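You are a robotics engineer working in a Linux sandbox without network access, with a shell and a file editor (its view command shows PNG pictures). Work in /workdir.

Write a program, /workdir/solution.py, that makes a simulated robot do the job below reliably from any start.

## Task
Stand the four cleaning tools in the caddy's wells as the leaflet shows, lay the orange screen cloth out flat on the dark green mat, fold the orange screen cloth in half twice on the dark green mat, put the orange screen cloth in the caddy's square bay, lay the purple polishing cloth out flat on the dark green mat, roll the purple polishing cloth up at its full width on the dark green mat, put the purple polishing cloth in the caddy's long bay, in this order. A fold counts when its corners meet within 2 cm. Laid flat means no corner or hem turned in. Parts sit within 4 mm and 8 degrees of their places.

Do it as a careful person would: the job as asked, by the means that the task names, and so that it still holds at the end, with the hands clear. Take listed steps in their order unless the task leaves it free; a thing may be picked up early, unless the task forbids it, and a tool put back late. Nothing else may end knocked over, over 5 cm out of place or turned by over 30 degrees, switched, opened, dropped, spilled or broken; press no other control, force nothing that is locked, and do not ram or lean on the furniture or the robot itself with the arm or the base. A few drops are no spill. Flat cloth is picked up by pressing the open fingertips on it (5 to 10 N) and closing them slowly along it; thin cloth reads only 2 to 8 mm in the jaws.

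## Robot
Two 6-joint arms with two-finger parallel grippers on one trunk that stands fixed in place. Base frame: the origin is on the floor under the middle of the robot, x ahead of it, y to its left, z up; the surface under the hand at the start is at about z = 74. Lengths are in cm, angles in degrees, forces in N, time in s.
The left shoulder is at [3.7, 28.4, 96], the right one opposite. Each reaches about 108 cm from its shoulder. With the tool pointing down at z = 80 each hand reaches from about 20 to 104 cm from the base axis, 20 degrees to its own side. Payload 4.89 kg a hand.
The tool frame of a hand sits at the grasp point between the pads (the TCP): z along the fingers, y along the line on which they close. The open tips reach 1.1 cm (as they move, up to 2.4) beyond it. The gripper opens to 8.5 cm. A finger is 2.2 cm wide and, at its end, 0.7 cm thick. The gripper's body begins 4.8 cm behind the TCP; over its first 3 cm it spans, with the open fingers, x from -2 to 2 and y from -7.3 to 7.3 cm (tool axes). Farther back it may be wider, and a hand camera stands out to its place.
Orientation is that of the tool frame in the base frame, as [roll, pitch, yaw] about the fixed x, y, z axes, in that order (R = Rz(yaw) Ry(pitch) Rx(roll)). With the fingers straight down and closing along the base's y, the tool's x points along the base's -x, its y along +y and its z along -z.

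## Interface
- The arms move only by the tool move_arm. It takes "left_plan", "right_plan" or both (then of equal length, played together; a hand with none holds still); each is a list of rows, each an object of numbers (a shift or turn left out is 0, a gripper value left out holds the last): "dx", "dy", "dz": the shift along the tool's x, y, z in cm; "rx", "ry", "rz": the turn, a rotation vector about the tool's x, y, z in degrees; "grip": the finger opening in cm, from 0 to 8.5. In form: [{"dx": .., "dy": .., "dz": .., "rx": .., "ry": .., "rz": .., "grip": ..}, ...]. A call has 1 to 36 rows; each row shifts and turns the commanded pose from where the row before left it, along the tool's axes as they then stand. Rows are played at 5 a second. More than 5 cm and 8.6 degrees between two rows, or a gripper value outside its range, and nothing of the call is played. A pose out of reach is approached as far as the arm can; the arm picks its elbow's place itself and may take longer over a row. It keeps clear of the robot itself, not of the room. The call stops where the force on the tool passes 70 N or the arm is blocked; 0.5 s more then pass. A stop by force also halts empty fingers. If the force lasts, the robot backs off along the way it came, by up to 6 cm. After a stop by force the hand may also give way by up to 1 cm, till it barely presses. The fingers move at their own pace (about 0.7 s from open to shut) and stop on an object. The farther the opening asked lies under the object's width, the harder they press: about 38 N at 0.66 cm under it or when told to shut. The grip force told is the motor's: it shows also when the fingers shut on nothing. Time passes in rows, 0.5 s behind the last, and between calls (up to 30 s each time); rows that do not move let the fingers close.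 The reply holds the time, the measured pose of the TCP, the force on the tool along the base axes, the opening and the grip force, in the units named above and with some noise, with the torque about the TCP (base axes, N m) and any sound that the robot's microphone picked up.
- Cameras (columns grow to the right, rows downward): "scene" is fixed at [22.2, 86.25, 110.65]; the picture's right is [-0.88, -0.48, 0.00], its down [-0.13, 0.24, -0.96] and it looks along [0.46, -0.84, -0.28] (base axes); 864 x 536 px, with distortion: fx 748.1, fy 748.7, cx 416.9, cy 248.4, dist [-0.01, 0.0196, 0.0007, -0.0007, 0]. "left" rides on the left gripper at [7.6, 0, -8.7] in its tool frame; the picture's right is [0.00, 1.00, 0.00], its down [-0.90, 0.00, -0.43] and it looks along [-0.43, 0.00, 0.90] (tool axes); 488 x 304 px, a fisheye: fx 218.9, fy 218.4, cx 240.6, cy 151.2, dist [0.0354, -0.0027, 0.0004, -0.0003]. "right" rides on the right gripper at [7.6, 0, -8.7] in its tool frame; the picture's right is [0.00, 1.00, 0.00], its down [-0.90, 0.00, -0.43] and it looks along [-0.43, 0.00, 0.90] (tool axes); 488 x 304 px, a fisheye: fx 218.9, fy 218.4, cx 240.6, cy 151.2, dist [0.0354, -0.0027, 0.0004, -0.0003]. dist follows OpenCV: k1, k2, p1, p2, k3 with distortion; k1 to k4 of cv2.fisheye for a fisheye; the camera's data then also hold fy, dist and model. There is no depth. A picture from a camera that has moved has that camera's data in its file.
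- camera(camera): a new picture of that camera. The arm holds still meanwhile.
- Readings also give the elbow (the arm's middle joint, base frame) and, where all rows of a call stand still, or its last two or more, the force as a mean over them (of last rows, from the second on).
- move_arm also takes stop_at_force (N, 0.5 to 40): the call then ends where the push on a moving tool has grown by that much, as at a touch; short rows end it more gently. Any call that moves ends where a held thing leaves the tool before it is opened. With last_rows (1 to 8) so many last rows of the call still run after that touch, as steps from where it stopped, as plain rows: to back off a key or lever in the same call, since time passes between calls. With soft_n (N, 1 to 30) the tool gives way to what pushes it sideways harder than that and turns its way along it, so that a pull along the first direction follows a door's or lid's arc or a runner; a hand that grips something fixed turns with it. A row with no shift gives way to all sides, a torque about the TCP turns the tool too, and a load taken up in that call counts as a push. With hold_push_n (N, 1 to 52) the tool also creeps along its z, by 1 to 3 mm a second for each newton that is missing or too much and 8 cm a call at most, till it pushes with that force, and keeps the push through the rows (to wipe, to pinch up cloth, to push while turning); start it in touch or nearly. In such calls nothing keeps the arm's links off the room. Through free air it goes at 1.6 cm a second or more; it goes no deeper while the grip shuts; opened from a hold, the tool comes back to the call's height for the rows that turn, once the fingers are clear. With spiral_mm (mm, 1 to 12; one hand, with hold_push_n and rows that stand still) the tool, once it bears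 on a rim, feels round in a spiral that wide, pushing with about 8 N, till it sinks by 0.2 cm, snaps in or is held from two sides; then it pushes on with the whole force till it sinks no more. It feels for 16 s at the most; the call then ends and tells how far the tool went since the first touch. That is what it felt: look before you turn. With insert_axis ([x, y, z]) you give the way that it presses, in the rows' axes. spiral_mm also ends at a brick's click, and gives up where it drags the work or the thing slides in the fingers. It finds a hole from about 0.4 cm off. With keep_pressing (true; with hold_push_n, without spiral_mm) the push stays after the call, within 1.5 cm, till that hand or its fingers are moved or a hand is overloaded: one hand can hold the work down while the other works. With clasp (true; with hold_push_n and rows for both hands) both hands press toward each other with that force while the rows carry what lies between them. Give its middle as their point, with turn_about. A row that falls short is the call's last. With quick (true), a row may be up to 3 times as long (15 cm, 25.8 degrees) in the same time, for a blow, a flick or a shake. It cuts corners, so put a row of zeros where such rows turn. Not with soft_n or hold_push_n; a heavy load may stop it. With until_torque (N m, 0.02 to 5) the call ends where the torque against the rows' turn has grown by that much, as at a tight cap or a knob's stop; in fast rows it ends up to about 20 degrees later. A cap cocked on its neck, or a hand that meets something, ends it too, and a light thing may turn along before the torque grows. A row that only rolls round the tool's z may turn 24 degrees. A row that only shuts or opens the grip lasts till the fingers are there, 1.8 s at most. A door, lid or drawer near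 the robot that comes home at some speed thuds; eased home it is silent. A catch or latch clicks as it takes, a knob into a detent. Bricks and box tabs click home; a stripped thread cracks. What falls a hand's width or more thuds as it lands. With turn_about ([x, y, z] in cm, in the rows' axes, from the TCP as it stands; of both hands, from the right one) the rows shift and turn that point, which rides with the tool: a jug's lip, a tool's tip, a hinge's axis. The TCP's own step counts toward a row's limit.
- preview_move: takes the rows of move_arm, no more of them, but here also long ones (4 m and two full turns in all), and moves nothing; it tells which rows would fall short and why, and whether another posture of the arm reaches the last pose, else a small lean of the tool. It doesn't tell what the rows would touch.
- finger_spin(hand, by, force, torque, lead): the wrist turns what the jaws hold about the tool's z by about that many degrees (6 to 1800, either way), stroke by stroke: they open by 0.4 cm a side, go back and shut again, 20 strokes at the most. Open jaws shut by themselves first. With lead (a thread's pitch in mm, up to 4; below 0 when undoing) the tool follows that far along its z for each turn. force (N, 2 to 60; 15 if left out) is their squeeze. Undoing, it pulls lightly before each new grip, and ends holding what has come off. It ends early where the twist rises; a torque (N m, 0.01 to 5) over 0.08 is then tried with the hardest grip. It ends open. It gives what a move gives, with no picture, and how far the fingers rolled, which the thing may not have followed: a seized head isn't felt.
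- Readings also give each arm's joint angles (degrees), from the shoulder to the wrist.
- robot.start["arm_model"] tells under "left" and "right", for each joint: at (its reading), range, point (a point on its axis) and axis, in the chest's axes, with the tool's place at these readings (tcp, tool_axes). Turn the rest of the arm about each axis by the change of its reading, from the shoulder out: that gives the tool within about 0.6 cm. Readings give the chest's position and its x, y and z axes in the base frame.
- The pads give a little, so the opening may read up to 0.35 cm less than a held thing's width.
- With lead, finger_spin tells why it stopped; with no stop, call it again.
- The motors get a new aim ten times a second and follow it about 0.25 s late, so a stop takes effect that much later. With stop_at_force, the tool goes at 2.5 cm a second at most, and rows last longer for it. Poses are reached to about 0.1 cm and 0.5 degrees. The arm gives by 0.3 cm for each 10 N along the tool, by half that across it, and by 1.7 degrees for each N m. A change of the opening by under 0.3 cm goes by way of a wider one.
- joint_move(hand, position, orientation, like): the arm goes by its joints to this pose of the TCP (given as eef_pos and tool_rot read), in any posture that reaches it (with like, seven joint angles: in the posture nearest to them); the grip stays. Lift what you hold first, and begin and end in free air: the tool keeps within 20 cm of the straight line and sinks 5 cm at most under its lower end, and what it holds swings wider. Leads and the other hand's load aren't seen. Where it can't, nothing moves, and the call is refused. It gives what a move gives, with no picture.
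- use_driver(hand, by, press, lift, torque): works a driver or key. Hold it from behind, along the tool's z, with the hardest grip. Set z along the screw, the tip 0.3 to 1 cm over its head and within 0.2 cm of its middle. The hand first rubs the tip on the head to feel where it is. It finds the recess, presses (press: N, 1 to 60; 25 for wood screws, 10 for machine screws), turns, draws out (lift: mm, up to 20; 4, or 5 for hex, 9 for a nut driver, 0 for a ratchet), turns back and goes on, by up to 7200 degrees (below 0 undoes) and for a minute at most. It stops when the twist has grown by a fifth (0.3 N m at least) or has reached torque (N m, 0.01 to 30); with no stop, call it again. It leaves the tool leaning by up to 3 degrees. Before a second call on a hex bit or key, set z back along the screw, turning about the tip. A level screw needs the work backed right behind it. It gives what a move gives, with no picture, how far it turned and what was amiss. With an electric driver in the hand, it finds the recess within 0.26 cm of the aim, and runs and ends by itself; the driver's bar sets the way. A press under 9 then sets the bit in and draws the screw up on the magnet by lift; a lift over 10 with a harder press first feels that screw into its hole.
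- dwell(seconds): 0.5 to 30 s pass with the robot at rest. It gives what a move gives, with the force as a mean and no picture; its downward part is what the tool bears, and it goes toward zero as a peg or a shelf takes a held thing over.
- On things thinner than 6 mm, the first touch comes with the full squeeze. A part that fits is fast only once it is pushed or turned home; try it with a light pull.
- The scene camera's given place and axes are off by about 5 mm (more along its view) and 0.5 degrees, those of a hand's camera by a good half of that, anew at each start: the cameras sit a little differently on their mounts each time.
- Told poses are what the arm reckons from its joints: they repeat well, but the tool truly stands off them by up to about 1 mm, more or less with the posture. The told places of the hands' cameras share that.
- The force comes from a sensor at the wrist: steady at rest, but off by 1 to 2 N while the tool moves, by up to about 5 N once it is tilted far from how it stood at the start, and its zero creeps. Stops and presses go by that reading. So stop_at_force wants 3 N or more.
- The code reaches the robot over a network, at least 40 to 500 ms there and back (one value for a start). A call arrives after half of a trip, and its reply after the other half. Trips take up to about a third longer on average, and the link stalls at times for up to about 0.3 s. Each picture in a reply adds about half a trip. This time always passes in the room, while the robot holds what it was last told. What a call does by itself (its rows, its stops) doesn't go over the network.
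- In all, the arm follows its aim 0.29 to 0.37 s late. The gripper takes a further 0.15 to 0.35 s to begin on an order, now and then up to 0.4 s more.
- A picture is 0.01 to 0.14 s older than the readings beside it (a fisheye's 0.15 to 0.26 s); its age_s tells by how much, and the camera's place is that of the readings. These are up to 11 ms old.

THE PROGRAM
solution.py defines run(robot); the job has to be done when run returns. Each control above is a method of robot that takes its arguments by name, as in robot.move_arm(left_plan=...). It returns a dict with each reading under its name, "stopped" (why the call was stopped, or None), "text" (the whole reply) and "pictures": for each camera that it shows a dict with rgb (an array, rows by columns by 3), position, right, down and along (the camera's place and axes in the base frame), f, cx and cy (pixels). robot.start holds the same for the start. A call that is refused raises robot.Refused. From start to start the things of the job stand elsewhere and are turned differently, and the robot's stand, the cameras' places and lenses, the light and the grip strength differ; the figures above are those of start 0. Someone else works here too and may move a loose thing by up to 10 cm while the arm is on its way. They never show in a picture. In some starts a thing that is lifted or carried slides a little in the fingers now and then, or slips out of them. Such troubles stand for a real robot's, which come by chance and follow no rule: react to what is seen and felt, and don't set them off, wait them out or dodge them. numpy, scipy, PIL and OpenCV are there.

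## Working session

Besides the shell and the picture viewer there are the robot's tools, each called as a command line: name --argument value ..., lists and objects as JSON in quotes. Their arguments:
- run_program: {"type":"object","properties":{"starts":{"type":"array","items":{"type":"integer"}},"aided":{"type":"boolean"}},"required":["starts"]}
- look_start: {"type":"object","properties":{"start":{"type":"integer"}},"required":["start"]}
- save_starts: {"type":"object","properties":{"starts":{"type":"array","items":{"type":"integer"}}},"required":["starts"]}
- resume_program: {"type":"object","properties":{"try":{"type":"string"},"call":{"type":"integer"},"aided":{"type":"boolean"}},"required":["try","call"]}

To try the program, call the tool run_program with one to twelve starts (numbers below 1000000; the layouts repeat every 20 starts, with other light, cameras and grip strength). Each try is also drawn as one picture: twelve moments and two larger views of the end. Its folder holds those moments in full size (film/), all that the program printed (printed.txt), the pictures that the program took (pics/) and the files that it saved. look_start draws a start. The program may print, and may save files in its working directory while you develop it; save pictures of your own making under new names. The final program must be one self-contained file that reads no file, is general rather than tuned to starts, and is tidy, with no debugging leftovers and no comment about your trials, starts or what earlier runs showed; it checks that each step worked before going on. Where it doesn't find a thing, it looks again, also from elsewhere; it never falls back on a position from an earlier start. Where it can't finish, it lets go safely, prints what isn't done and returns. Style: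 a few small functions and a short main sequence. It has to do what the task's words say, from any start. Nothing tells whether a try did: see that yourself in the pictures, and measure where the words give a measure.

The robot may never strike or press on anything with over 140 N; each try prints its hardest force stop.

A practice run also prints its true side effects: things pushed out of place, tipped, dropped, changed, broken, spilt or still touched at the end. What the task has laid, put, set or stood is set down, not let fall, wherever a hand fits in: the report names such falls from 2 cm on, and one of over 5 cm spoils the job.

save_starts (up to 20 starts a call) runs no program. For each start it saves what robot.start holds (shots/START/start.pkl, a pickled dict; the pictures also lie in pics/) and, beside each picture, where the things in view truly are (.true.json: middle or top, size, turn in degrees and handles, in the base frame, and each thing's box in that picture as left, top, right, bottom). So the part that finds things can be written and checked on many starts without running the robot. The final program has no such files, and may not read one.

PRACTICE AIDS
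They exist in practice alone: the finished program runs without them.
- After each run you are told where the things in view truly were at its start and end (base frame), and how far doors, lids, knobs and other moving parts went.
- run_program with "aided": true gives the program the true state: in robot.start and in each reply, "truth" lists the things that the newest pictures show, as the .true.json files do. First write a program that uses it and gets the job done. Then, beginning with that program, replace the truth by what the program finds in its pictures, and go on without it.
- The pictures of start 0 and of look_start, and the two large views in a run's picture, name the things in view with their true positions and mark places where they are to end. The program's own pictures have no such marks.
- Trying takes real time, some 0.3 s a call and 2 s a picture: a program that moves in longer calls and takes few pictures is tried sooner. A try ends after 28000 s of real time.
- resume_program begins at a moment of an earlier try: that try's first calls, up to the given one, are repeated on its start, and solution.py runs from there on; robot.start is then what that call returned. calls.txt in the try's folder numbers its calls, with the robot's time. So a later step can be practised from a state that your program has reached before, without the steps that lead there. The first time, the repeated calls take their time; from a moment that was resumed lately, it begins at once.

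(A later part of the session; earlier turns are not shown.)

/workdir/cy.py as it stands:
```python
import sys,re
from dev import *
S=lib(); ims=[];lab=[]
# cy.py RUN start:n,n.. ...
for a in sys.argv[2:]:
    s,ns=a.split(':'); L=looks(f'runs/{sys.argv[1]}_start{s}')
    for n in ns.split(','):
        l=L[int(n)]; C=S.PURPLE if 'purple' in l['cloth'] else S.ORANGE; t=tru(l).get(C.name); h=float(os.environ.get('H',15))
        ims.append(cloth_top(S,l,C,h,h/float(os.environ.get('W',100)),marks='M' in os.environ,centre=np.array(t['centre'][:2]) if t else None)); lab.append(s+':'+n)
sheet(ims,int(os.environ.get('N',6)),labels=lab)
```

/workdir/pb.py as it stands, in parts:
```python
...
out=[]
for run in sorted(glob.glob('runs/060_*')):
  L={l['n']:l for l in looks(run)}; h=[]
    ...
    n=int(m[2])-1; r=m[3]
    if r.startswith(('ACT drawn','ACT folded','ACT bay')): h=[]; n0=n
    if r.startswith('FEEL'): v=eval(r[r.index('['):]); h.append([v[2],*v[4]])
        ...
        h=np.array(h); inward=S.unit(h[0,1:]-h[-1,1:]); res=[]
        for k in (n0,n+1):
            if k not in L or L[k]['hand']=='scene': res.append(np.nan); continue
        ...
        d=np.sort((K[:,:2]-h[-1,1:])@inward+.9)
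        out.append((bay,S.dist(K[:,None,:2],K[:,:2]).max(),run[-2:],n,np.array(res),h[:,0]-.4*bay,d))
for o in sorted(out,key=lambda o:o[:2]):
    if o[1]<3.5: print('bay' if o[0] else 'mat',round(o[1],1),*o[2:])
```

```bash
cd /workdir && cat src/40_tools.py
```

```text
# ---------------------------------------------------------------- looking round

def arm_margins(hand, pos, rot):
    """How much farther the arm could stretch at this pose, and how far it keeps off the wall."""
    axes = rot.as_matrix()
    wrist = pos - 24.2 * axes[:, 2] - at(BASE[hand], 96)
    azimuth = bearing(wrist) + SIDE[hand] * np.degrees(np.arcsin(12.3 / max(np.hypot(*wrist[:2]), 13)))
    sideways = at(heading(azimuth + 90), 0)
    link = unit(np.cross(axes[:, 2], sideways))
    forearm = wrist - sideways * (wrist @ sideways) - 10 * link
    stretch = -10.0 if link @ axes[:, 0] > 0.97 else 81.0 - np.linalg.norm(forearm)      # the last joint has an end
    return stretch, min(forearm[1] + BASE[hand][1], wrist[1] + BASE[hand][1], pos[1]) - 6.3 - ROOM["wall"]


def spare_reach(hand, pos, rot):
    return min(arm_margins(hand, pos, rot))


def retreat(hand, pos, rot):
    """The level direction in which a pose gets easier to reach."""
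    return (unit(BASE[hand] - pos[:2]), heading(90))[np.argmin(arm_margins(hand, pos, rot))]


def reachable(hand, pos, rot):
    """The pose, drawn back as far as it takes to reach it."""
    pos = np.array(pos, float)
    for _ in range(40):
        if spare_reach(hand, pos, rot) > 1:
            break
        pos[:2] += retreat(hand, pos, rot)
    return Pose(pos, rot)


def travel(rig, goals, height=TRAVEL):
    """Takes hands up, across and down to their poses."""
    paths = {}
    for hand, goal in goals.items():
        start = rig.pos(hand)
        paths[hand] = [Pose(at(start, max(start[2], height))),
                       Pose(at(goal.pos, max(goal.pos[2], height)), goal.rot, goal.grip), Pose(goal.pos)]
    return rig.move(paths)


def resting(hand, mat):
    return Pose(at(mat.centre + [-8, 42 * SIDE[hand]], TABLE + 30), facing(), OPEN)


def look_from(rig, hand, xy, height, yaw=0.0, lean=10.0):
    travel(rig, {hand: reachable(hand, at(xy, TABLE + height), facing(yaw, lean))._replace(grip=OPEN)})
    return rig.look(hand)


def survey(rig):
    """Finds the mat and trues the hand cameras on its edges. Gives its frame and the views taken."""
    rough = None
    for fallback in ((62, 0), (50, -12), (75, 12), (50, 12), (75, -12)):
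        seen = np.vstack([view.patch(largest(green(view))) for view in map(rig.look, HANDS)])
        middle = np.percentile(seen, [2, 98], axis=0).mean(0) if len(seen) > 2000 else np.array(fallback, float)
        travel(rig, {"left": resting("left", Frame(middle, 0)),
                     "right": Pose(at(middle - [0, 8], TABLE + 38), facing(0, 10), OPEN)})
        views = {hand: [rig.look(hand)] for hand in HANDS}
        rough = spot_mat(views["right"][0])
        if rough:
            break
    if not rough:
        raise Failed("the mat was not found")
    for x, y, height, yaw, lean in ((-9, 19, 22, -25, 0), (12, 20, 23, 35, 15), (0, 28, 26, -75, 5)):
        travel(rig, {h: reachable(h, at(rough[0].centre + [x, y * SIDE[h]], TABLE + height), facing(yaw * SIDE[h], lean))
                     for h in HANDS})
        for hand in HANDS:
            views[hand].append(rig.look(hand))
    rig.mount, mat, _ = calibrate(views, *rough)
    ROOM["wall"] = mat.centre[1] - TO_WALL
    return mat, views["right"] + views["left"]


def find_caddy(rig, near):
    """The caddy's frame, from a view of the right hand straight over it."""
    for shift in ((0, 0), (0, 0), (-12, 0), (12, 0), (0, -15), (0, 15)):
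        caddy = spot_caddy(look_from(rig, "right", np.add(near, shift), 26), np.add(near, shift))
        if caddy and dist(caddy.centre, np.add(near, shift)) > 8:
            caddy = spot_caddy(look_from(rig, "right", caddy.centre, 26), caddy.centre)
        if caddy:
            return caddy
    raise Failed("the caddy was not found")


# ---------------------------------------------------------------- standing the tools in their wells

CARRY = 14.3                 # a carried tool's foot is this high over the table, above the other tools


def hand_balls(opening):
    """Balls (x, y, z, radius in the tool frame) that enclose the fingers, the gripper and its camera."""
    half, tip = opening / 2, tip_reach(opening)
    fingers = [(0, half + 0.6, tip - 1.2, 1.2), (0, half + 0.8, tip - 3, 1.4), (0, half + 1.8, -2.8, 1.9),
               (0, half / 2 + 3.4, -6.5, 2.1)]
    return np.array(fingers + [(x, -y, z, r) for x, y, z, r in fingers]
                    + [(0, 0, -11, 4.3), (0, 0, -16, 4.5), (0, 0, -22, 5.5), (8.3, 0, -10.2, 2.8)])


def tool_balls(tool, stance):
    return np.array([(*(stance.foot + height * stance.axis), radius) for _, profile in tool.parts
                     for height, radius in [*profile, np.mean(profile, 0)]])


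def caddy_balls(caddy):
    rims, wells = (placed(caddy, places) for places in (rim_marks()[0], [tool.well for tool in TOOLS]))
    return np.vstack([np.insert(at(rims, RIM - 0.3), 3, 0.3, 1), np.insert(at(wells, WELL_RIM - 2), 3, 2.0, 1)])


def clearance(pose, obstacles):
    """The gap between the hand at a pose and the nearest of some balls."""
    balls = hand_balls(pose.grip)
    middles = pose.pos + pose.rot.apply(balls[:, :3])
    return np.min(dist(middles[:, None], obstacles[:, :3]) - balls[:, 3:] - obstacles[:, 3], initial=9.0)


def best_turn(hand, point, rot, opening, obstacles):
    """The roomiest way to hold the hand, turned about the vertical, at a point and above it; and its merit."""
    def merit(turn):
        pose = Pose(point, Rotation.from_euler("z", turn, degrees=True) * rot, opening)
        room = min(clearance(pose._replace(pos=point + UP * rise), obstacles) for rise in (0, 3))
        reach = min(spare_reach(hand, point + UP * rise, pose.rot) for rise in (0, CARRY))
        yaw = abs(lean_and_yaw(pose.rot)[3])
        return min(room, 2.0) + 2 * min(reach, 0) - yaw / 200 - 9 * (yaw > 150), pose
    return max(map(merit, range(0, 360, 10)), key=lambda option: option[0])


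def plan_grasp(tool, stance, well, obstacles):
    """The right hand's pose to take a standing tool: upright if reach allows, else leaning."""
    options = []
    for lean in (0, -12, -24, -36, -45):
        merit, pose = best_turn("right", stance.foot + UP * tool.hold, facing(0, lean), tool.width + 2.4, obstacles)
        onward, _ = best_turn("right", at(well, FLOOR + tool.hold), pose.rot, tool.width + 1.2, obstacles)
        options.append((min(merit, onward) + lean / 30, pose))
    return max(options, key=lambda option: option[0])[1]


def holding(held, rot, foot):
    """The hand's pose that brings the foot of the held tool to a point."""
    return Pose(foot - rot.apply(held.foot), rot)


def let_go(rig, hand, opening):
    rig.grip(hand, opening, rows=3)
    rig.move({hand: reachable(hand, at(rig.pos(hand), max(rig.pos(hand)[2], TABLE + 17)), rig.rot(hand))})


def lift_tool(rig, tool, stance, grasp):
    """Comes down on a tool, grips and lifts it. Gives its stance in the tool frame, or None."""
    over = grasp.pos + UP * (length(tool) + 2.8 - tool.hold if stance.axis[2] else 7)
    travel(rig, {"right": grasp._replace(pos=over)}, TABLE + 16.5)
    rig.move({"right": grasp}, stop_at_force=5)
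    miss = dist(rig.pos("right"), grasp.pos)
    if miss < (0.8 if stance.axis[2] else 4.5):
        if miss > 0.4:                      # the fingertips met something, such as the caddy under a fallen tool
            rig.move({"right": Pose(rig.pos("right") + UP * 0.6)})
        rig.grip("right", min(tool.width, 2 * girth(tool)) - 1.2, rows=4)
        back = rig.rot("right").inv()
        held = Stance(back.apply(stance.foot - rig.pos("right")) * [1, 0, 1], back.apply(stance.axis))
        say(rig, 'width', rig.width("right"))  #DEV
        if abs(rig.width("right") - tool.width) < 0.9:
            high = reachable("right", grasp.pos + UP * CARRY, grasp.rot)
            if not rig.move({"right": [Pose(grasp.pos + UP), high]}, speed=15):
                return held
    let_go(rig, "right", grasp.grip)
    return None


def after_sliding(rig, view, tool, held):
    """The held tool's stance in the tool frame as the hand's camera shows it, or None if it is gone."""
    pos, rot = rig.pos("right"), rig.rot("right")
    likeness = Likeness(tool, [view], pos)
    score, slide = max((likeness(Stance(pos + rot.apply(held.foot - s * held.axis), rot.apply(held.axis))), s)
                       for s in np.arange(-1, 6, 0.2))
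    say(rig, 'slide', float(slide), float(score)) if abs(slide) > 0.5 or score < 0.55 else 0  #DEV
    if score < 0.25:
        return None
    return held._replace(foot=held.foot - slide * held.axis) if slide > 0.7 else held


def take_tool(rig, tool, stance, well, obstacles):
    """Looks closely at a standing tool from two places and takes it, unless it has moved."""
    grasp = plan_grasp(tool, stance, well, obstacles)
    sideways = grasp.rot.apply([0, 1, 0])
    over = at(grasp.pos, TABLE + 16.5)
    aside = over + at(turned(sideways[:2], -90), 0) * 5 + sideways * np.copysign(7, sideways @ (rig.pos("right") - over))
    views = []
    for place in (aside, over):
        travel(rig, {"right": reachable("right", place, grasp.rot)._replace(grip=OPEN)}, TABLE + 16.5)
        views.append(rig.look("right"))
    (seen, score), (last, _) = spot_standing(tool, views), spot_standing(tool, views[1:])
    if score < 0.35 or not last or max(dist(seen.foot, stance.foot), 3 * dist(seen.foot, last.foot)) > 2:
        say(rig, 'moved?', float(score), seen and seen.foot, last and last.foot)  #DEV
        return None
    stance = sharpened(tool, views, seen)
    say(rig, tool.name, float(score), terr(rig, tool.name, stance.foot))  #DEV
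    return lift_tool(rig, tool, stance, grasp._replace(pos=stance.foot + UP * tool.hold))


def insert_tool(rig, tool, held, caddy, obstacles):
    """Carries the held tool to its well and lowers it in. Gives the caddy's frame as last seen."""
    for _ in range(4):
        seat = at(placed(caddy, tool.well), FLOOR + tool.hold)
        rot = best_turn("right", seat, rig.rot("right"), tool.width + 1.2, obstacles)[1].rot
        rot = Rotation.align_vectors([UP], [rot.apply(held.axis)])[0] * rot
        held = after_sliding(rig, rig.look("right"), tool, held)
        if not held or travel(rig, {"right": reachable("right", *holding(held, rot, at(caddy.centre, TABLE + CARRY))[:2])},
                              TABLE + CARRY - rot.apply(held.foot)[2]):
            break
        view = rig.look("right")
        caddy, held = spot_caddy(view, caddy.centre) or caddy, after_sliding(rig, view, tool, held)
        well = placed(caddy, tool.well)
        if not held or rig.move({"right": [holding(held, rot, at(well, z)) for z in (TABLE + CARRY, WELL_RIM + 3)]}):
            break
        again, share = fit_rims(rig.look("right"), caddy)
        say(rig, 'over well', placed(again, tool.well) - well, float(share), terr(rig, tool.name, well))  #DEV
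        if share > 0.4 and dist(placed(again, tool.well), well) < 0.4:
            mouth, bottom = (holding(held, rot, at(well, z)) for z in (WELL_RIM + 0.5, FLOOR - 0.5))
            rig.move({"right": [mouth, bottom]}, speed=2.2, stop_at_force=4)
            say(rig, 'down', rig.pos("right") - bottom.pos)  #DEV
            if rig.pos("right")[2] > bottom.pos[2] + 0.85 and rig.width("right") > tool.width - 0.9:
                rig.still("right", 3, hold_push_n=8, spiral_mm=4, insert_axis=rot.inv().apply(-UP).tolist())
                say(rig, 'spiral', rig.pos("right") - bottom.pos)  #DEV
            break
    else:
        set_tool_down(rig, tool, held, rig.rot("right"), standing(placed(caddy, SQUARE_BAY.middle), FLOOR))
    let_go(rig, "right", tool.width + 1.2)
    return caddy


def seated(rig, tool, caddy):
    """Looks whether a tool stands on the floor of its well. Gives that and the caddy's frame."""
    for yaw in (0, 60, -60):
        view = look_from(rig, "right", placed(caddy, tool.well) - heading(yaw) * 3, 19, yaw, 0)
        caddy = spot_caddy(view, caddy.centre) or caddy
        well = placed(caddy, tool.well)
        likeness = Likeness(above(tool, WELL_RIM - FLOOR), [view], at(well, FLOOR + 7))
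        score, rise = max((likeness(standing(well, FLOOR + z)), z) for z in (0, 1.5, 3))
        say(rig, 'seated', float(score), rise, terr(rig, tool.name, well))  #DEV
        if score > 0.3 and rise == 0:
            return True, caddy
    return False, caddy


def set_tool_down(rig, tool, held, rot, stance):
    pose = holding(held, rot, stance.foot)
    if not travel(rig, {"right": Pose(pose.pos + UP * 3, rot)}):
        rig.move({"right": Pose(pose.pos - UP * 3, rot)}, speed=2, stop_at_force=4)
    let_go(rig, "right", 2 * girth(tool) + 2.5)


def raise_fallen(rig, tool, stance, mat, caddy, obstacles):
    """Stands a fallen tool up on a free spot; if it lies badly for that, lays it down better first."""
    spots = grid(mat.centre - [4, 4], 10, 2).reshape(-1, 2)
    spot = max(spots, key=lambda p: min(dist(p, obstacles[:, :2]).min(), 17) - dist(p, BASE["right"]) / 20)
    direction, opening = bearing(stance.axis), 2 * girth(tool) + 2.6
    grasp = Pose(at(stance.foot + stance.axis * (5 if girth(tool) > 2 else 6.5), TABLE + 2.7), facing(direction, 45), opening)
    easy = min(spare_reach("right", grasp.pos + UP * rise, grasp.rot) for rise in (0, CARRY)) > 0
    obstacles = np.vstack([obstacles, caddy_balls(caddy)])
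    if easy and abs(direction) < 150 and clearance(grasp, obstacles) > 0.5:
        rot, goal = best_turn("right", at(spot, TABLE + 7), facing(0, -45), opening, obstacles)[1].rot, standing(spot)
    else:
        tries = [Pose(at(stance.foot + stance.axis * along, TABLE + 2.6), facing(wrap(direction, 180)), opening + more)
                 for along, more in CHANCE.uniform((1.5, -1), (6.5, 1.3), (6, 2))]
        grasp = max(tries, key=lambda pose: clearance(pose, obstacles))
        rot, goal = facing(wrap(direction, 180) - direction - 115), lying(tool, spot, -115)
    say(rig, 'fallen', tool.name, stance.foot, float(direction), goal.axis, terr(rig, tool.name, stance.foot + stance.axis * length(tool) / 2))  #DEV
    held = lift_tool(rig, tool, stance, grasp)
    if held:
        set_tool_down(rig, tool, held, rot, goal)


def find_tool(rig, tool, mat, near):
    """A tool's stance, from pairs of views: round where it was, then over the rest of the table."""
    for place in (near, *(mat.centre + shift for shift in ((0, -22), (0, -50), (0, 5), (18, -8)))):
        stance = None
        for _ in range(2):
            stance = spot_tool(tool, [look_from(rig, "right", place[:2] + [2, side], 22) for side in (-7, 7)])
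            if not stance or dist(stance.foot[:2], place[:2]) < 13:
                break
            place = stance.foot
        if stance:
            return stance
    raise Failed(f"the {tool.name} was not found")


def stand_tools(rig, mat, caddy, views):
    """Stands each tool in its well, in the leaflet's order. Gives the caddy's frame."""
    stances = {tool.name: spot_tool(tool, views) or find_tool(rig, tool, mat, mat.centre) for tool in TOOLS}
    for tool in TOOLS:
        for _ in range(8):
            stance = stances[tool.name]
            obstacles = np.vstack([tool_balls(t, stances[t.name]) for t in TOOLS if t is not tool])
            if stance.axis[2] == 0:
                raise_fallen(rig, tool, stance, mat, caddy, obstacles)
            elif held := take_tool(rig, tool, stance, placed(caddy, tool.well), obstacles):
                done, caddy = seated(rig, tool, insert_tool(rig, tool, held, caddy, obstacles))
                if done:
                    stances[tool.name] = standing(placed(caddy, tool.well), FLOOR)
                    break
            stances[tool.name] = find_tool(rig, tool, mat, rig.pos("right"))
        else:
            raise Failed(f"the {tool.name} does not stand in its well")
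    return caddy
```

```bash
cd /workdir && for s in 82 83 86 89 91 92 93 94 95 96 98; do echo "== $s"; grep -h -B3 -A2 AHEAD runs/061_start$s/log.txt | grep -v -e AHEAD -e FELT -e landed -e '^--'| cut -c1-190; done; for s in 82 83 86 89 91 92 93 94 95 96 98; do echo "== $s";  grep -h -A5 "ACT rolled" runs/061_start$s/log.txt | grep -e ACT -e pinched -e STOP -e SHORT| cut -c1-130 | sed 's/TF.*//'; done
```

```text
== 82
[1470s/2753 p103] pinched [0.53] [0.27]
[1481s/2804 p104] SNAP over [[55.0, -63.0, 106.6], [56.1, -63.5, 104.0], [56.5, -63.9, 104.3], [55.9, -63.5, 104.3]] 106.6 [8.48, 0.43]
[1498s/2854 p106] ACT bay [8.12, 7.04] [13.66, 13.08] [0.45, 1.16, 0.64, 0.48] TF [0.9 0.9 1.  2.5 2.9 3.3] top 3.7
== 83
[2038s/3349 p140] pinched [0.45] [0.2]
[2050s/3376 p141] SNAP over [[45.3, -65.3, 103.3], [45.4, -65.7, 104.6], [45.7, -66.0, 103.5], [45.7, -66.3, 107.3]] 107.3 [8.51, 0.45]
[2068s/3410 p143] ACT bay [7.64, 8.53] [14.35, 14.07] [0.79, 2.83, 0.72, 0.37] TF [1.  1.2 1.2 2.2 3.  3.3] top 4.5
== 86
[1287s/2016 p98] pinched [0.51] [0.24]
[1296s/2052 p99] SNAP over [[37.2, -42.1, 103.1], [37.3, -42.6, 104.3], [37.4, -43.4, 104.6], [37.9, -41.5, 102.5]] 106.0 [8.48, 0.51]
[1315s/2114 p101] ACT bay [7.01, 8.33] [13.45, 13.67] [0.38, 2.59, 0.24, 0.39] TF [0.9 1.  1.3 1.5 1.7 2.1] top 3.4
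== 89
[581s/714 p53] pinched [0.49] [0.3]
[592s/750 p54] SNAP over [[90.2, -47.2, 103.5], [90.2, -47.9, 103.5], [90.3, -47.6, 103.5], [90.3, -47.2, 106.7]] 106.8 [8.47, 0.49]
[612s/791 p56] ACT bay [7.11, 7.46] [13.19, 13.43] [0.43, 0.45, 1.12, 0.47] TF [0.3 2.  2.  2.2 3.  3. ] top 3.5
== 91
[858s/1223 p70] pinched [0.48] [0.24]
[867s/1250 p71] SNAP over [[59.6, -35.7, 104.1], [59.8, -36.0, 103.4], [59.5, -35.1, 105.4], [59.8, -36.4, 103.3]] 106.4 [8.52, 0.48]
[885s/1288 p73] ACT bay [8.46, 7.75] [13.88, 13.71] [0.49, 2.26, 0.5, 0.41] TF [0.7 0.7 1.  1.2 1.3 1.8] top 3.1
== 92
[839s/1264 p71] pinched [0.49] [0.24]
[849s/1287 p72] SNAP over [[55.6, -58.9, 104.4], [55.3, -58.6, 103.6], [56.1, -59.8, 107.2], [56.2, -59.4, 106.9]] 107.2 [8.53, 0.49]
[866s/1320 p74] ACT bay [7.54, 7.73] [13.6, 13.87] [0.73, 1.61, 0.34, 0.51] TF [0.9 1.5 1.5 2.3 2.7 3.3] top 3.8
== 93
[509s/725 p50] pinched [0.44] [0.22]
[521s/763 p51] SNAP over [[82.0, -55.7, 106.4], [81.7, -56.1, 104.3], [81.7, -56.7, 107.6], [81.4, -56.8, 105.5]] 107.6 [8.52, 0.44]
[541s/808 p53] ACT bay [7.32, 7.87] [13.39, 13.75] [0.57, 0.74, 1.98, 0.62] TF [1.3 1.4 1.6 2.1 2.5 2.5] top 3.0
== 94
[647s/993 p55] pinched [0.49] [0.28]
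[655s/1022 p56] SNAP over [[54.2, -28.2, 104.3], [53.6, -28.6, 104.0], [53.9, -28.3, 106.5], [53.2, -28.8, 103.0]] 106.5 [8.51, 0.49]
[674s/1062 p58] ACT bay [8.03, 7.81] [13.78, 13.3] [1.29, 0.15, 0.56, 0.54] TF [0.6 1.6 1.6 1.9 2.2 3.1] top 3.5
== 95
[586s/811 p53] pinched [0.74] [0.15]
[596s/834 p54] SNAP over [[57.0, -33.4, 103.7], [63.6, -37.6, 84.7], [57.8, -32.3, 106.0], [57.2, -33.2, 104.7]] 106.0 [8.5, 0.7]
[617s/871 p56] ACT bay [7.79, 11.0] [13.95, 16.73] [1.88, 1.3, 3.13, 1.76] TF [ 1.2  2.4  3.1 11.3 13.2 13.2] top 5.3
[1602s/2731 p105] pinched [0.47] [0.16]
[1612s/2778 p106] SNAP over [[81.0, -30.8, 107.3], [81.6, -31.2, 106.4], [80.9, -30.7, 103.6], [79.9, -30.0, 103.4]] 107.3 [8.5, 0.47]
[1631s/2822 p108] ACT bay [8.12, 7.6] [13.97, 13.81] [1.36, 0.54, 0.64, 2.41] TF [0.7 1.4 1.8 2.2 3.  3.2] top 3.2
== 96
[686s/1162 p59] pinched [0.48] [0.27]
[697s/1201 p60] SNAP over [[81.8, -58.2, 103.5], [82.0, -57.7, 104.8], [82.6, -56.6, 105.2], [82.9, -55.3, 105.7]] 106.0 [8.52, 0.44]
[714s/1247 p62] ACT bay [7.97, 8.3] [14.13, 13.64] [0.41, 0.29, 3.04, 0.57] TF [0.6 1.3 1.7 2.4 2.9 4.1] top 3.7
[1418s/2613 p100] pinched [0.44] [0.29]
[1429s/2667 p101] SNAP over [[82.9, -56.3, 106.7], [82.2, -57.4, 104.8], [81.8, -58.1, 104.3], [81.8, -58.0, 103.7]] 106.7 [8.52, 0.44]
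[1446s/2726 p103] ACT bay [7.73, 8.51] [14.09, 13.84] [0.31, 0.31, 4.27, 1.45] TF [1.5 1.8 2.1 2.2 3.  3.8] top 5.3
[2200s/3973 p146] pinched [0.44] [0.32]
[2211s/4006 p147] SNAP over [[82.7, -57.0, 106.6], [82.1, -58.2, 104.7], [81.3, -59.6, 103.8], [81.8, -57.7, 102.3]] 106.6 [8.52, 0.44]
[2228s/4045 p149] ACT bay [8.38, 7.19] [14.28, 12.96] [0.64, 0.55, 3.11, 0.96] TF [1.5 2.1 2.8 2.8 3.3 4. ] top 4.5
== 98
[1316s/2183 p100] pinched [0.76] [0.21]
[1324s/2219 p101] SNAP over [[53.1, -39.4, 106.4], [53.4, -39.8, 104.8], [53.8, -40.3, 103.7], [52.9, -38.2, 91.1]] 106.4 [8.51, 0.71]
[1342s/2261 p103] ACT bay [7.86, 11.45] [13.01, 17.84] [0.31, 0.65, 1.61, 3.66] TF [ 1.3  1.5  2.7 13.7 14.  14.3] top 4.2
[2000s/3431 p138] pinched [0.53] [0.26]
[2009s/3462 p139] SNAP over [[53.5, -40.5, 103.9], [53.0, -39.9, 104.0], [53.1, -39.9, 106.8], [53.2, -40.0, 103.4]] 106.8 [8.51, 0.53]
[2026s/3510 p141] ACT bay [7.46, 7.25] [13.78, 13.25] [0.61, 1.54, 0.37, 0.46] TF [0.2 1.3 1.6 1.7 1.8 1.9] top 2.5
== 82
[1912s/3635 p143] ACT rolled [7.04, 25.77]
[1932s/3660 p144] pinched [1.06] [0.03]
[1962s/3731 p147] ACT bay [4.3, 14.49] [7.97, 24.75] [2.45, 1.88, 0.39, 0.2] 
== 83
[2634s/4433 p188] ACT rolled [7.34, 26.75]
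[2655s/4457 p189] pinched [1.15] [-0.03]
[2681s/4519 p192] ACT bay [5.29, 14.58] [8.79, 25.59] [0.1, 1.41, 0.77, 4.68] 
== 86
[1652s/2979 p129] ACT rolled [6.39, 26.93]
   STOP 1668.3 stopped in row 9 (right hand): the held thing left the tool; the commanded pose is now the measured one
[1675s/3001 p130] pinched [0.96] [0.02]
[1702s/3076 p133] ACT bay [7.12, 15.14] [9.08, 25.26] [0.64, 2.91, 1.24, 3.76] 
[2420s/4234 p181] ACT rolled [7.01, 26.07]
== 89
[1114s/1676 p90] ACT rolled [7.25, 25.58]
[1137s/1700 p91] pinched [1.33] [0.04]
[1164s/1771 p94] ACT bay [4.03, 14.9] [7.18, 25.01] [1.25, 0.48, 1.22, 2.1] 
== 91
[1517s/2547 p120] ACT rolled [5.88, 26.22]
[1538s/2577 p121] pinched [0.88] [0.01]
[1564s/2670 p124] ACT bay [3.95, 14.45] [7.11, 25.29] [2.53, 1.26, 0.34, 0.75] 
== 92
[1370s/2454 p118] ACT rolled [7.82, 26.7]
[1390s/2487 p119] pinched [0.81] [0.02]
[1418s/2578 p122] ACT bay [4.27, 14.99] [8.16, 26.4] [4.53, 0.76, 0.41, 0.41] 
== 93
[1244s/2135 p96] ACT rolled [7.16, 24.97]
[1266s/2162 p97] pinched [0.8] [0.01]
[1295s/2246 p100] ACT bay [4.25, 13.79] [7.9, 23.98] [3.03, 0.37, 0.6, 0.82] 
== 94
[1406s/2468 p103] ACT rolled [8.07, 26.03]
[1429s/2507 p104] pinched [0.61] [0.04]
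[1458s/2605 p107] ACT bay [6.12, 14.2] [9.58, 24.86] [0.53, 1.89, 1.85, 1.7] 
[2072s/3783 p150] ACT rolled [6.5, 26.48]
[2099s/3814 p151] pinched [0.87] [0.02]
[2129s/3877 p154] ACT bay [4.17, 13.51] [7.95, 25.69] [2.25, 0.58, 2.7, 2.17] 
== 95
[2245s/3905 p154] ACT rolled [5.93, 25.77]
[2277s/3939 p155] pinched [0.94] [-0.02]
[2308s/4014 p158] ACT bay [3.97, 13.33] [7.74, 24.9] [0.32, 1.63, 2.04, 0.31] 
== 96
[2720s/5166 p195] ACT rolled [8.04, 25.54]
[2747s/5211 p196] pinched [0.84] [0.04]
[2771s/5275 p199] ACT bay [6.04, 13.64] [9.37, 24.86] [1.51, 3.92, 0.85, 1.02] 
== 98
[2451s/4222 p174] ACT rolled [6.49, 25.86]
```

```bash
cd /workdir && H=17 W=110 N=7 python3 cy.py 061 82:142 83:187 86:128 89:89 91:119 92:117 93:95 82:146 83:191 86:132 89:93 91:123 92:121 93:99 94:102,149 95:153 96:194 98:173 86:180 86:180 94:106,153 95:157 96:198 98:179 86:185 2>&1 | tail -1; grep -h "ACT bay" runs/061_start{86,98}/log.txt | cut -c1-70
```

```text
IndexError: list index out of range
[1315s/2114 p101] ACT bay [7.01, 8.33] [13.45, 13.67] [0.38, 2.59, 0.2
[1702s/3076 p133] ACT bay [7.12, 15.14] [9.08, 25.26] [0.64, 2.91, 1.2
[2469s/4324 p185] ACT bay [4.06, 14.48] [7.91, 25.48] [0.41, 0.93, 2.1
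[1342s/2261 p103] ACT bay [7.86, 11.45] [13.01, 17.84] [0.31, 0.65, 1.
[2026s/3510 p141] ACT bay [7.46, 7.25] [13.78, 13.25] [0.61, 1.54, 0.3
[2500s/4311 p178] ACT bay [3.97, 14.32] [7.56, 24.59] [0.9, 1.0, 1.02,
```

View /workdir/v/a.png

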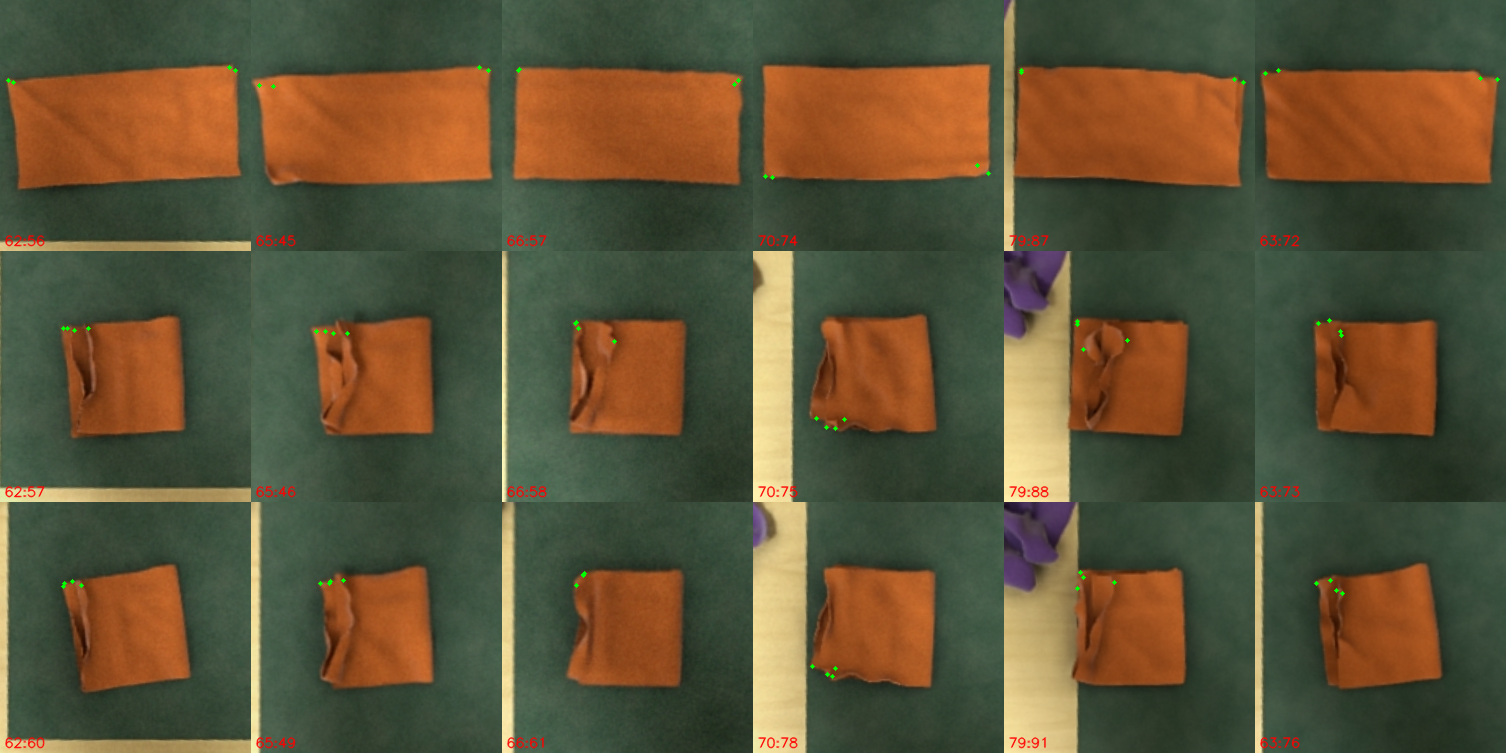

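```bash
cd /workdir && rm v/a.png; H=17 W=105 N=7 python3 cy.py 061 82:142 83:187 86:128 89:89 91:119 92:117 93:95 82:146 83:191 86:132 89:93 91:123 92:121 93:99 94:102,149 95:153 96:194 98:173 86:180 96:61 94:106,153 95:157 96:198 98:177 86:184 96:102 2>&1 | tail -1
```

```text
(no output)
```

View /workdir/v/a.png

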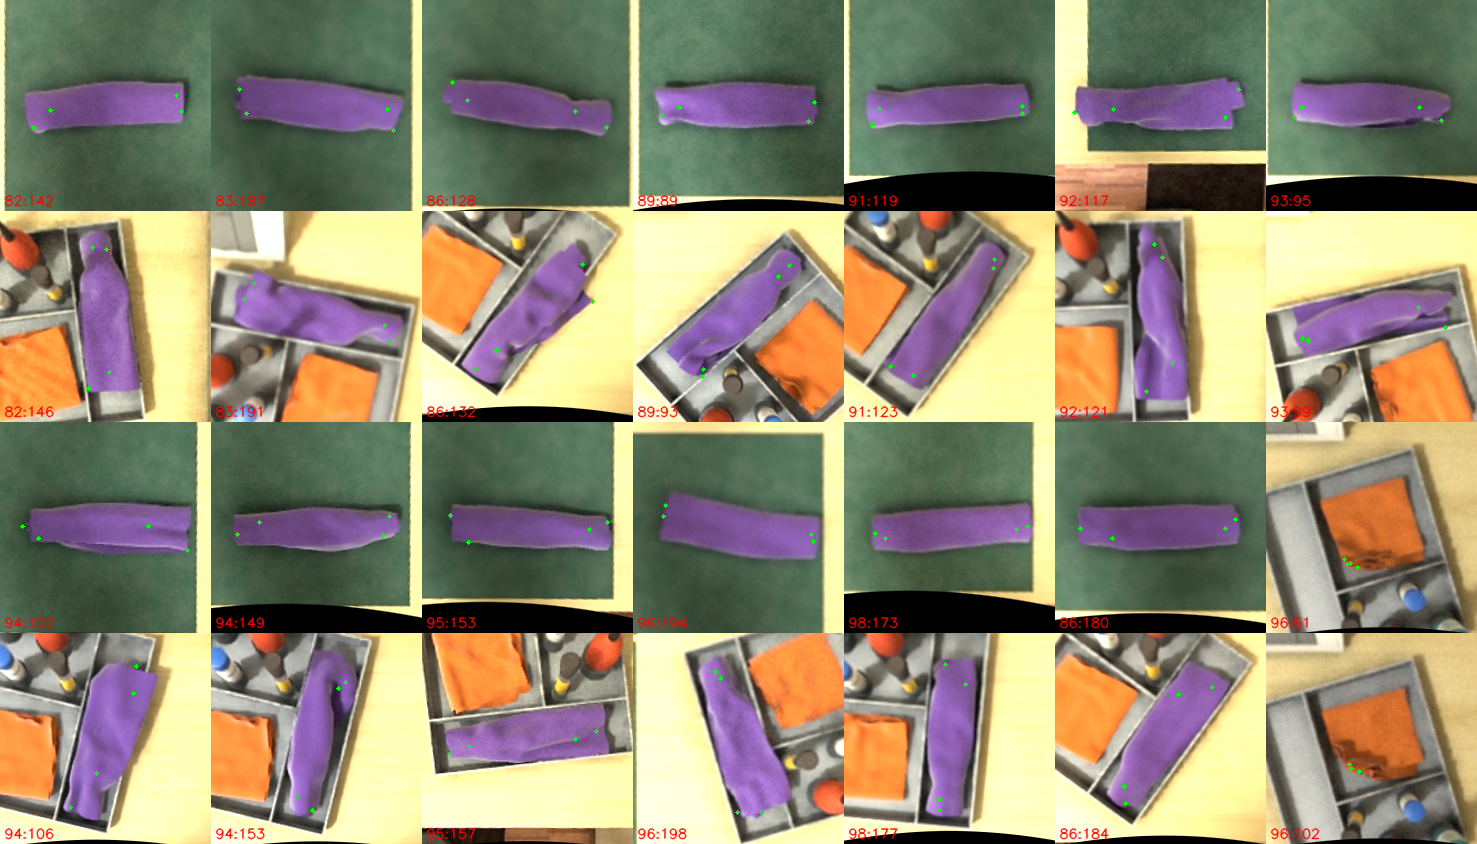

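```bash
cd /workdir && for r in 060 061; do python3 lc.py $r landed,bay,FELT | grep '^       ' | grep -v land | cut -c6-95; done; sed -i "s#runs/060_\*#runs/06[01]_*#; s/if o\[1\]<3.5:/if o[1]<9 and not o[0] and o[-1]:/; s/,h\[:,0\]-.4\*bay,d))/,h[:,0]-.4*bay,d,first))/; s/h=\[\]; n0=n/h=[]; n0=n; first='drawn' not in r/; s/for k in (n0,n+1)/for k in (n0,)/" pb.py; echo "pickle.dump(out,open('pb.pkl','wb'))" >> pb.py; python3 pb.py | cut -c5-80
```

```text
  78 bay (0.3,-3.5,0.4) | (-6.3,9.6,-0.3) (-5.9,9.0,1.9) (-6.5,8.1,1.5) 11.5/11.5 [0.4] 4.
  80 FELT (0.3,-3.6,0.4) | (-6.3,9.5,-0.3) (-6.2,9.5,1.0) (-6.8,8.4,0.7) 11.4/11.4 3.41 
  66 bay (-4.8,4.3,0.1) | (-0.6,1.1,2.3) (0.3,1.1,1.7) (0.2,-1.2,2.9) 2.5/3.1 [0.44] 5.8
  68 FELT (-5.4,4.6,0.1) | (-1.1,1.8,0.2) (0.4,1.7,0.5) (0.2,-0.4,2.1) 2.5/3.1 4.22 
  51 bay (-4.1,5.1,0.1) | (-1.4,1.0,1.6) (-1.2,0.7,2.6) (-1.6,0.1,2.5) 1.7/3.0 [0.43] 5.8
  53 FELT (-4.9,5.2,0.1) | (-1.2,1.0,0.0) (-0.9,1.1,0.9) (-0.9,0.4,1.0) 1.6/1.7 4.08 
  53 bay (-5.8,5.8,0.8) | (-0.4,0.9,-0.3) (0.0,0.1,0.3) (-0.1,-1.2,1.7) 2.1/2.9 [0.4] 4.6
  55 FELT (-5.6,5.8,0.5) | (-0.7,1.2,-0.2) (-0.5,0.4,0.2) (-0.4,-0.9,1.4) 2.1/2.7 4.45 
  79 bay (-4.5,4.3,1.9) | (1.0,2.0,0.7) (-0.3,1.1,1.1) (0.4,1.1,2.1) 2.2/2.4 [0.4] 4.6
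  81 FELT (-4.6,6.0,0.9) | (-0.2,1.4,0.3) (-0.9,0.4,0.3) (-0.3,0.8,0.8) 1.4/1.4 4.36 
  69 bay (-0.2,-11.8,-0.1) | (-4.2,18.5,0.3) (-5.7,16.9,1.0) (-6.2,17.4,2.3) 19.0/19.0 [0.
  52 bay (-5.9,5.0,0.1) | (0.8,1.7,2.2) (0.8,1.3,2.4) (0.8,0.9,3.2) 1.9/3.4 [0.45] 5.8
  54 FELT (-6.0,5.0,0.1) | (0.2,2.4,1.1) (0.6,1.9,0.9) (0.4,1.6,1.4) 2.4/2.6 3.14 
  91 bay (-5.4,5.5,0.9) | (-0.5,-0.2,0.0) (-0.3,-0.9,0.3) (-0.4,-0.8,0.7) 1.0/1.1 [0.45] 5
  93 FELT (-5.3,5.3,0.6) | (-1.3,0.2,-0.3) (-0.7,-0.4,0.1) (-0.8,-0.2,0.5) 1.3/1.3 3.36 
  73 bay (-5.8,3.6,1.9) | (1.5,2.4,-0.1) (1.4,1.6,0.1) (1.2,2.2,0.9) 2.9/2.9 [0.4] 4.6
  75 FELT (-6.7,4.9,0.8) | (2.0,1.5,-0.1) (2.0,0.8,0.1) (1.6,1.9,0.4) 2.5/2.5 5.03 
  51 bay (4.6,-5.8,0.7) | (-9.8,12.0,-0.6) (-10.4,11.1,1.6) (-10.7,10.7,2.0) 15.5/15.5 [0.
  50 bay (-4.3,4.9,1.8) | (-0.1,0.1,0.6) (-0.5,0.5,0.7) (-0.4,-0.4,1.0) 0.9/1.1 [0.4] 4.6
  52 FELT (-5.4,5.6,0.4) | (0.4,0.5,0.2) (0.1,0.7,0.3) (0.2,-0.4,0.7) 1.1/1.2 3.09 
  55 bay (-5.9,6.4,0.1) | (0.1,-0.2,0.6) (0.7,-0.1,1.5) (-0.2,-1.8,2.8) 1.9/3.4 [0.44] 5.8
  57 FELT (-6.5,6.9,0.1) | (0.0,0.0,0.2) (0.8,-0.1,0.6) (0.2,-1.6,1.6) 1.6/2.3 2.69 
  105 bay (-5.9,5.3,0.2) | (0.3,0.6,0.6) (0.3,-0.4,0.7) (0.5,-1.0,3.1) 1.6/3.3 [0.53] 5.0
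  107 FELT (-6.0,5.4,0.2) | (0.2,0.6,-0.1) (-0.2,-0.3,0.1) (-0.2,0.1,1.1) 0.9/1.3 0.59 
  142 bay (-4.8,5.1,1.1) | (-0.3,-0.7,0.9) (-1.0,-0.0,0.1) (-1.0,-0.8,3.0) 1.3/3.3 [0.45] 
  144 FELT (-5.8,4.9,0.4) | (-0.1,0.5,0.5) (-1.2,0.9,-0.3) (-1.3,0.7,1.7) 1.6/2.3 3.07 
  100 bay (-5.2,4.4,0.1) | (-0.1,0.9,0.0) (-0.4,1.1,1.3) (0.3,1.7,1.2) 1.8/2.1 [0.51] 5.0
  102 FELT (-5.6,4.5,0.1) | (0.5,1.1,0.0) (-1.7,1.8,0.5) (-1.1,2.2,0.7) 2.4/2.5 1.4 
  55 bay (-5.8,4.9,0.1) | (-0.3,-0.2,0.1) (-0.7,1.5,1.2) (-0.2,0.4,3.0) 1.7/3.0 [0.49] 5.0
  57 FELT (-5.8,5.1,0.1) | (-0.9,0.2,0.4) (-1.0,1.4,1.6) (-0.5,0.6,2.5) 1.7/2.6 0.54 
  72 bay (-5.0,5.7,0.1) | (-0.9,-0.0,0.8) (-0.9,0.5,0.3) (-1.4,-0.4,1.0) 1.5/1.8 [0.48] 5.
  74 FELT (-5.2,5.8,0.1) | (-1.2,0.5,0.4) (-1.8,1.1,0.0) (-2.2,0.1,0.3) 2.2/2.2 0.86 
  73 bay (-4.5,5.1,0.5) | (-1.1,0.6,0.9) (-1.6,-0.1,2.2) (-1.4,-0.6,2.9) 1.6/3.3 [0.49] 5.
  75 FELT (-4.5,5.0,0.1) | (-1.5,0.9,0.2) (-2.1,0.6,0.9) (-2.0,0.6,1.5) 2.2/2.6 0.63 
  52 bay (-5.9,5.0,0.1) | (-0.2,0.4,2.5) (-1.3,-0.3,0.8) (-1.2,-0.5,2.1) 1.4/2.5 [0.44] 5.
  54 FELT (-5.8,5.0,0.1) | (-0.8,1.1,1.6) (-1.5,-0.3,0.2) (-1.6,-0.4,1.2) 1.7/2.1 1.31 
  57 bay (-5.0,5.1,0.2) | (0.2,1.3,0.9) (0.4,1.1,1.5) (1.0,0.6,2.9) 1.3/3.1 [0.49] 5.0
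  59 FELT (-5.0,5.1,0.1) | (-0.2,1.6,0.2) (0.1,1.7,0.3) (0.3,1.3,1.6) 1.7/2.1 0.41 
  55 bay (-0.1,-6.4,0.1) | (-3.5,10.8,0.3) (-5.6,11.9,0.4) (-6.4,11.5,1.1) 13.2/13.2 [0.74
  107 bay (-5.3,4.6,0.1) | (0.8,1.8,0.9) (1.1,1.6,2.3) (0.5,1.6,2.7) 2.0/3.2 [0.47] 5.0
  109 FELT (-5.4,4.7,0.1) | (-0.1,2.4,0.0) (1.1,2.0,0.8) (0.6,2.1,1.2) 2.4/2.5 2.21 
  61 bay (-4.4,6.3,0.1) | (-1.0,-0.8,2.0) (-1.5,-0.9,2.3) (-1.8,-1.8,3.2) 2.5/4.1 [0.48] 5
  102 bay (-5.0,4.4,1.2) | (1.2,1.0,1.6) (0.1,0.1,2.1) (-0.1,-0.7,3.7) 2.1/3.8 [0.44] 5.0
  148 bay (-4.2,4.5,0.1) | (1.7,1.7,1.5) (0.0,0.9,2.6) (-0.1,0.5,4.0) 2.4/4.0 [0.44] 5.0
  150 FELT (-4.2,4.9,0.1) | (1.2,1.8,0.6) (-1.3,1.7,0.3) (-1.7,1.4,1.7) 2.9/3.1 1.8 
  102 bay (0.4,-7.6,1.7) | (-5.1,13.0,-1.6) (-5.9,12.3,-0.9) (-7.2,12.4,0.0) 14.3/14.3 [0.
  140 bay (-5.6,5.6,0.1) | (0.4,1.2,1.1) (-0.1,0.2,0.0) (-0.4,0.5,1.8) 1.3/1.9 [0.53] 5.0
  142 FELT (-5.6,5.6,0.1) | (0.1,1.6,0.4) (-0.7,0.4,0.0) (-0.4,0.6,0.8) 1.6/1.7 0.23 
0.5 95 51 [0.43] [0.38 0.43 0.41 0.37] [0.25 0.31 0.68 0.74] True
0.5 98 64 [0.5] [0.73 0.5  0.38 0.33] [0.98 1.03 1.39 1.4 ] True
0.6 94 53 [0.74] [0.52 0.48 0.43 0.34] [0.76 1.05 1.23 1.32] True
0.9 70 47 [0.42] [0.49 0.52 0.48 0.36] [0.64 1.01 1.28 1.29] True
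0.9 96 98 [0.5] [0.38 0.42 0.39 0.32] [0.35 0.49 0.71 1.27] True
0.9 67 48 [0.46] [0.44 0.46 0.42 0.32] [0.64 0.71 1.06 1.28] True
0.9 91 68 [0.85] [0.39 0.42 0.38 0.31] [0.41 0.7  0.94 1.23] True
1.1 98 136 [0.84] [0.47 0.48 0.39 0.32] [0.67 1.03 1.16 1.17] True
1.2 63 47 [0.33] [0.4  0.43 0.39 0.27] [0.54 0.69 1.05 1.59] True
1.2 86 93 [1.02] [0.48 0.46 0.35 0.26] [1.04 1.54 1.75 1.89] True
1.3 77 46 [0.15] [0.45 0.48 0.4  0.31] [0.43 0.71 0.78 1.63] True
1.3 83 138 [0.71] [0.46 0.38 0.33 0.19] [0.75 1.69 1.81 2.01] True
1.3 82 101 [0.47] [0.75 0.48 0.43 0.36] [0.41 0.79 1.03 1.22] True
1.3 93 48 [0.75] [0.4  0.44 0.39 0.32] [0.68 0.76 0.77 0.97] True
1.4 65 65 [0.66] [0.41 0.42 0.39 0.31] [0.73 0.89 0.98 1.42] True
1.4 96 57 [0.48] [0.39 0.42 0.38 0.29] [0.59 0.75 0.9  1.06] True
1.6 92 66 [0.35] [0.43 0.38 0.29 0.18] [0.7  0.73 0.99 1.87] True
1.6 61 74 [0.46] [0.41 0.48 0.39 0.32] [0.56 0.91 1.06 1.85] True
1.7 79 51 [0.46] [0.46 0.44 0.4  0.32] [0.43 0.51 0.58 1.97] True
1.7 83 57 [0.32] [0.45 0.45 0.37 0.22] [0.28 1.11 1.69 1.98] True
1.7 95 100 [0.34] [0.4  0.37 0.3  0.19] [0.31 1.02 1.73 1.8 ] True
1.8 68 53 [0.64] [0.48 0.42 0.27 0.11] [0.98 1.13 1.33 1.9 ] True
1.8 64 75 [0.41] [0.37 0.42 0.35 0.22] [0.58 0.97 1.37 2.35] True
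1.9 68 69 [0.98] [0.41 0.36 0.32 0.26] [0.93 1.   1.21 1.33] True
1.9 86 53 [0.6] [0.49 0.43 0.32 0.19] [0.97 1.13 1.83 1.85] True
2.3 67 87 [0.34] [0.41 0.48 0.4  0.33] [0.4  1.09 1.1  2.64] True
2.3 83 100 [0.98] [0.48 0.39 0.28 0.15] [1.08 1.32 1.81 1.89] True
2.5 64 49 [0.65] [0.36 0.39 0.33 0.22] [0.48 0.69 1.82 2.31] True
2.5 98 98 [0.75] [0.49 0.5  0.43 0.37] [0.53 0.67 0.88 2.93] True
2.6 96 141 [0.77] [0.46 0.41 0.33 0.11] [1.07 1.14 1.56 2.7 ] True
2.7 86 73 [1.38] [ 0.43  0.34  0.1  -0.03] [1.24 2.16 2.17 2.22] True
2.7 89 48 [0.41] [0.46 0.48 0.35 0.31] [0.32 0.5  0.61 2.7 ] True
2.7 60 56 [1.26] [0.49 0.35 0.21 0.16] [1.05 1.06 2.19 3.46] True
2.8 83 78 [1.38] [0.5  0.39 0.23 0.  ] [1.59 1.87 2.58 3.28] True
3.0 63 96 [0.89] [0.44 0.39 0.28 0.09] [0.98 1.36 1.84 1.97] True
3.0 98 82 [1.22] [0.55 0.43 0.29 0.13] [1.37 1.37 1.59 3.92] True
3.3 62 59 [0.36] [0.47 0.38 0.3  0.26] [0.18 0.79 1.07 2.79] True
3.3 70 77 [1.23] [0.49 0.4  0.19 0.16] [1.4  1.78 2.39 3.73] True
3.3 63 75 [0.3] [0.91 0.24 0.22 0.17] [0.44 1.27 3.18 3.72] True
3.8 61 55 [0.7] [0.45 0.34 0.23 0.16] [0.68 1.13 1.81 2.7 ] True
3.8 83 116 [1.31] [0.48 0.22 0.11 0.13] [1.24 2.48 2.54 2.85] True
4.0 66 82 [1.6] [0.4  0.21 0.15 0.11] [0.87 2.18 3.23 4.66] True
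4.0 68 96 [1.48] [ 0.45  0.23  0.07 -0.05] [1.42 2.74 3.96 3.97] True
4.2 96 123 [1.48] [ 0.51  0.22  0.09 -0.02] [1.36 1.52 2.89 4.67] True
4.4 60 75 [0.91] [0.48 0.33 0.26 0.21] [0.69 0.97 2.51 4.74] True
4.7 65 48 [0.37] [0.45 0.31 0.21 0.17] [0.77 1.72 2.11 4.11] True
5.0 66 60 [0.68] [0.44 1.28 0.29 0.28] [0.69 0.75 0.91 5.2 ] True
5.9 77 99 [1.65] [0.45 0.16 0.14 0.01] [1.43 1.94 6.08 6.25] True
6.3 79 90 [0.42] [0.48 0.36 0.26 0.22] [0.51 0.87 2.47 5.91] True
```

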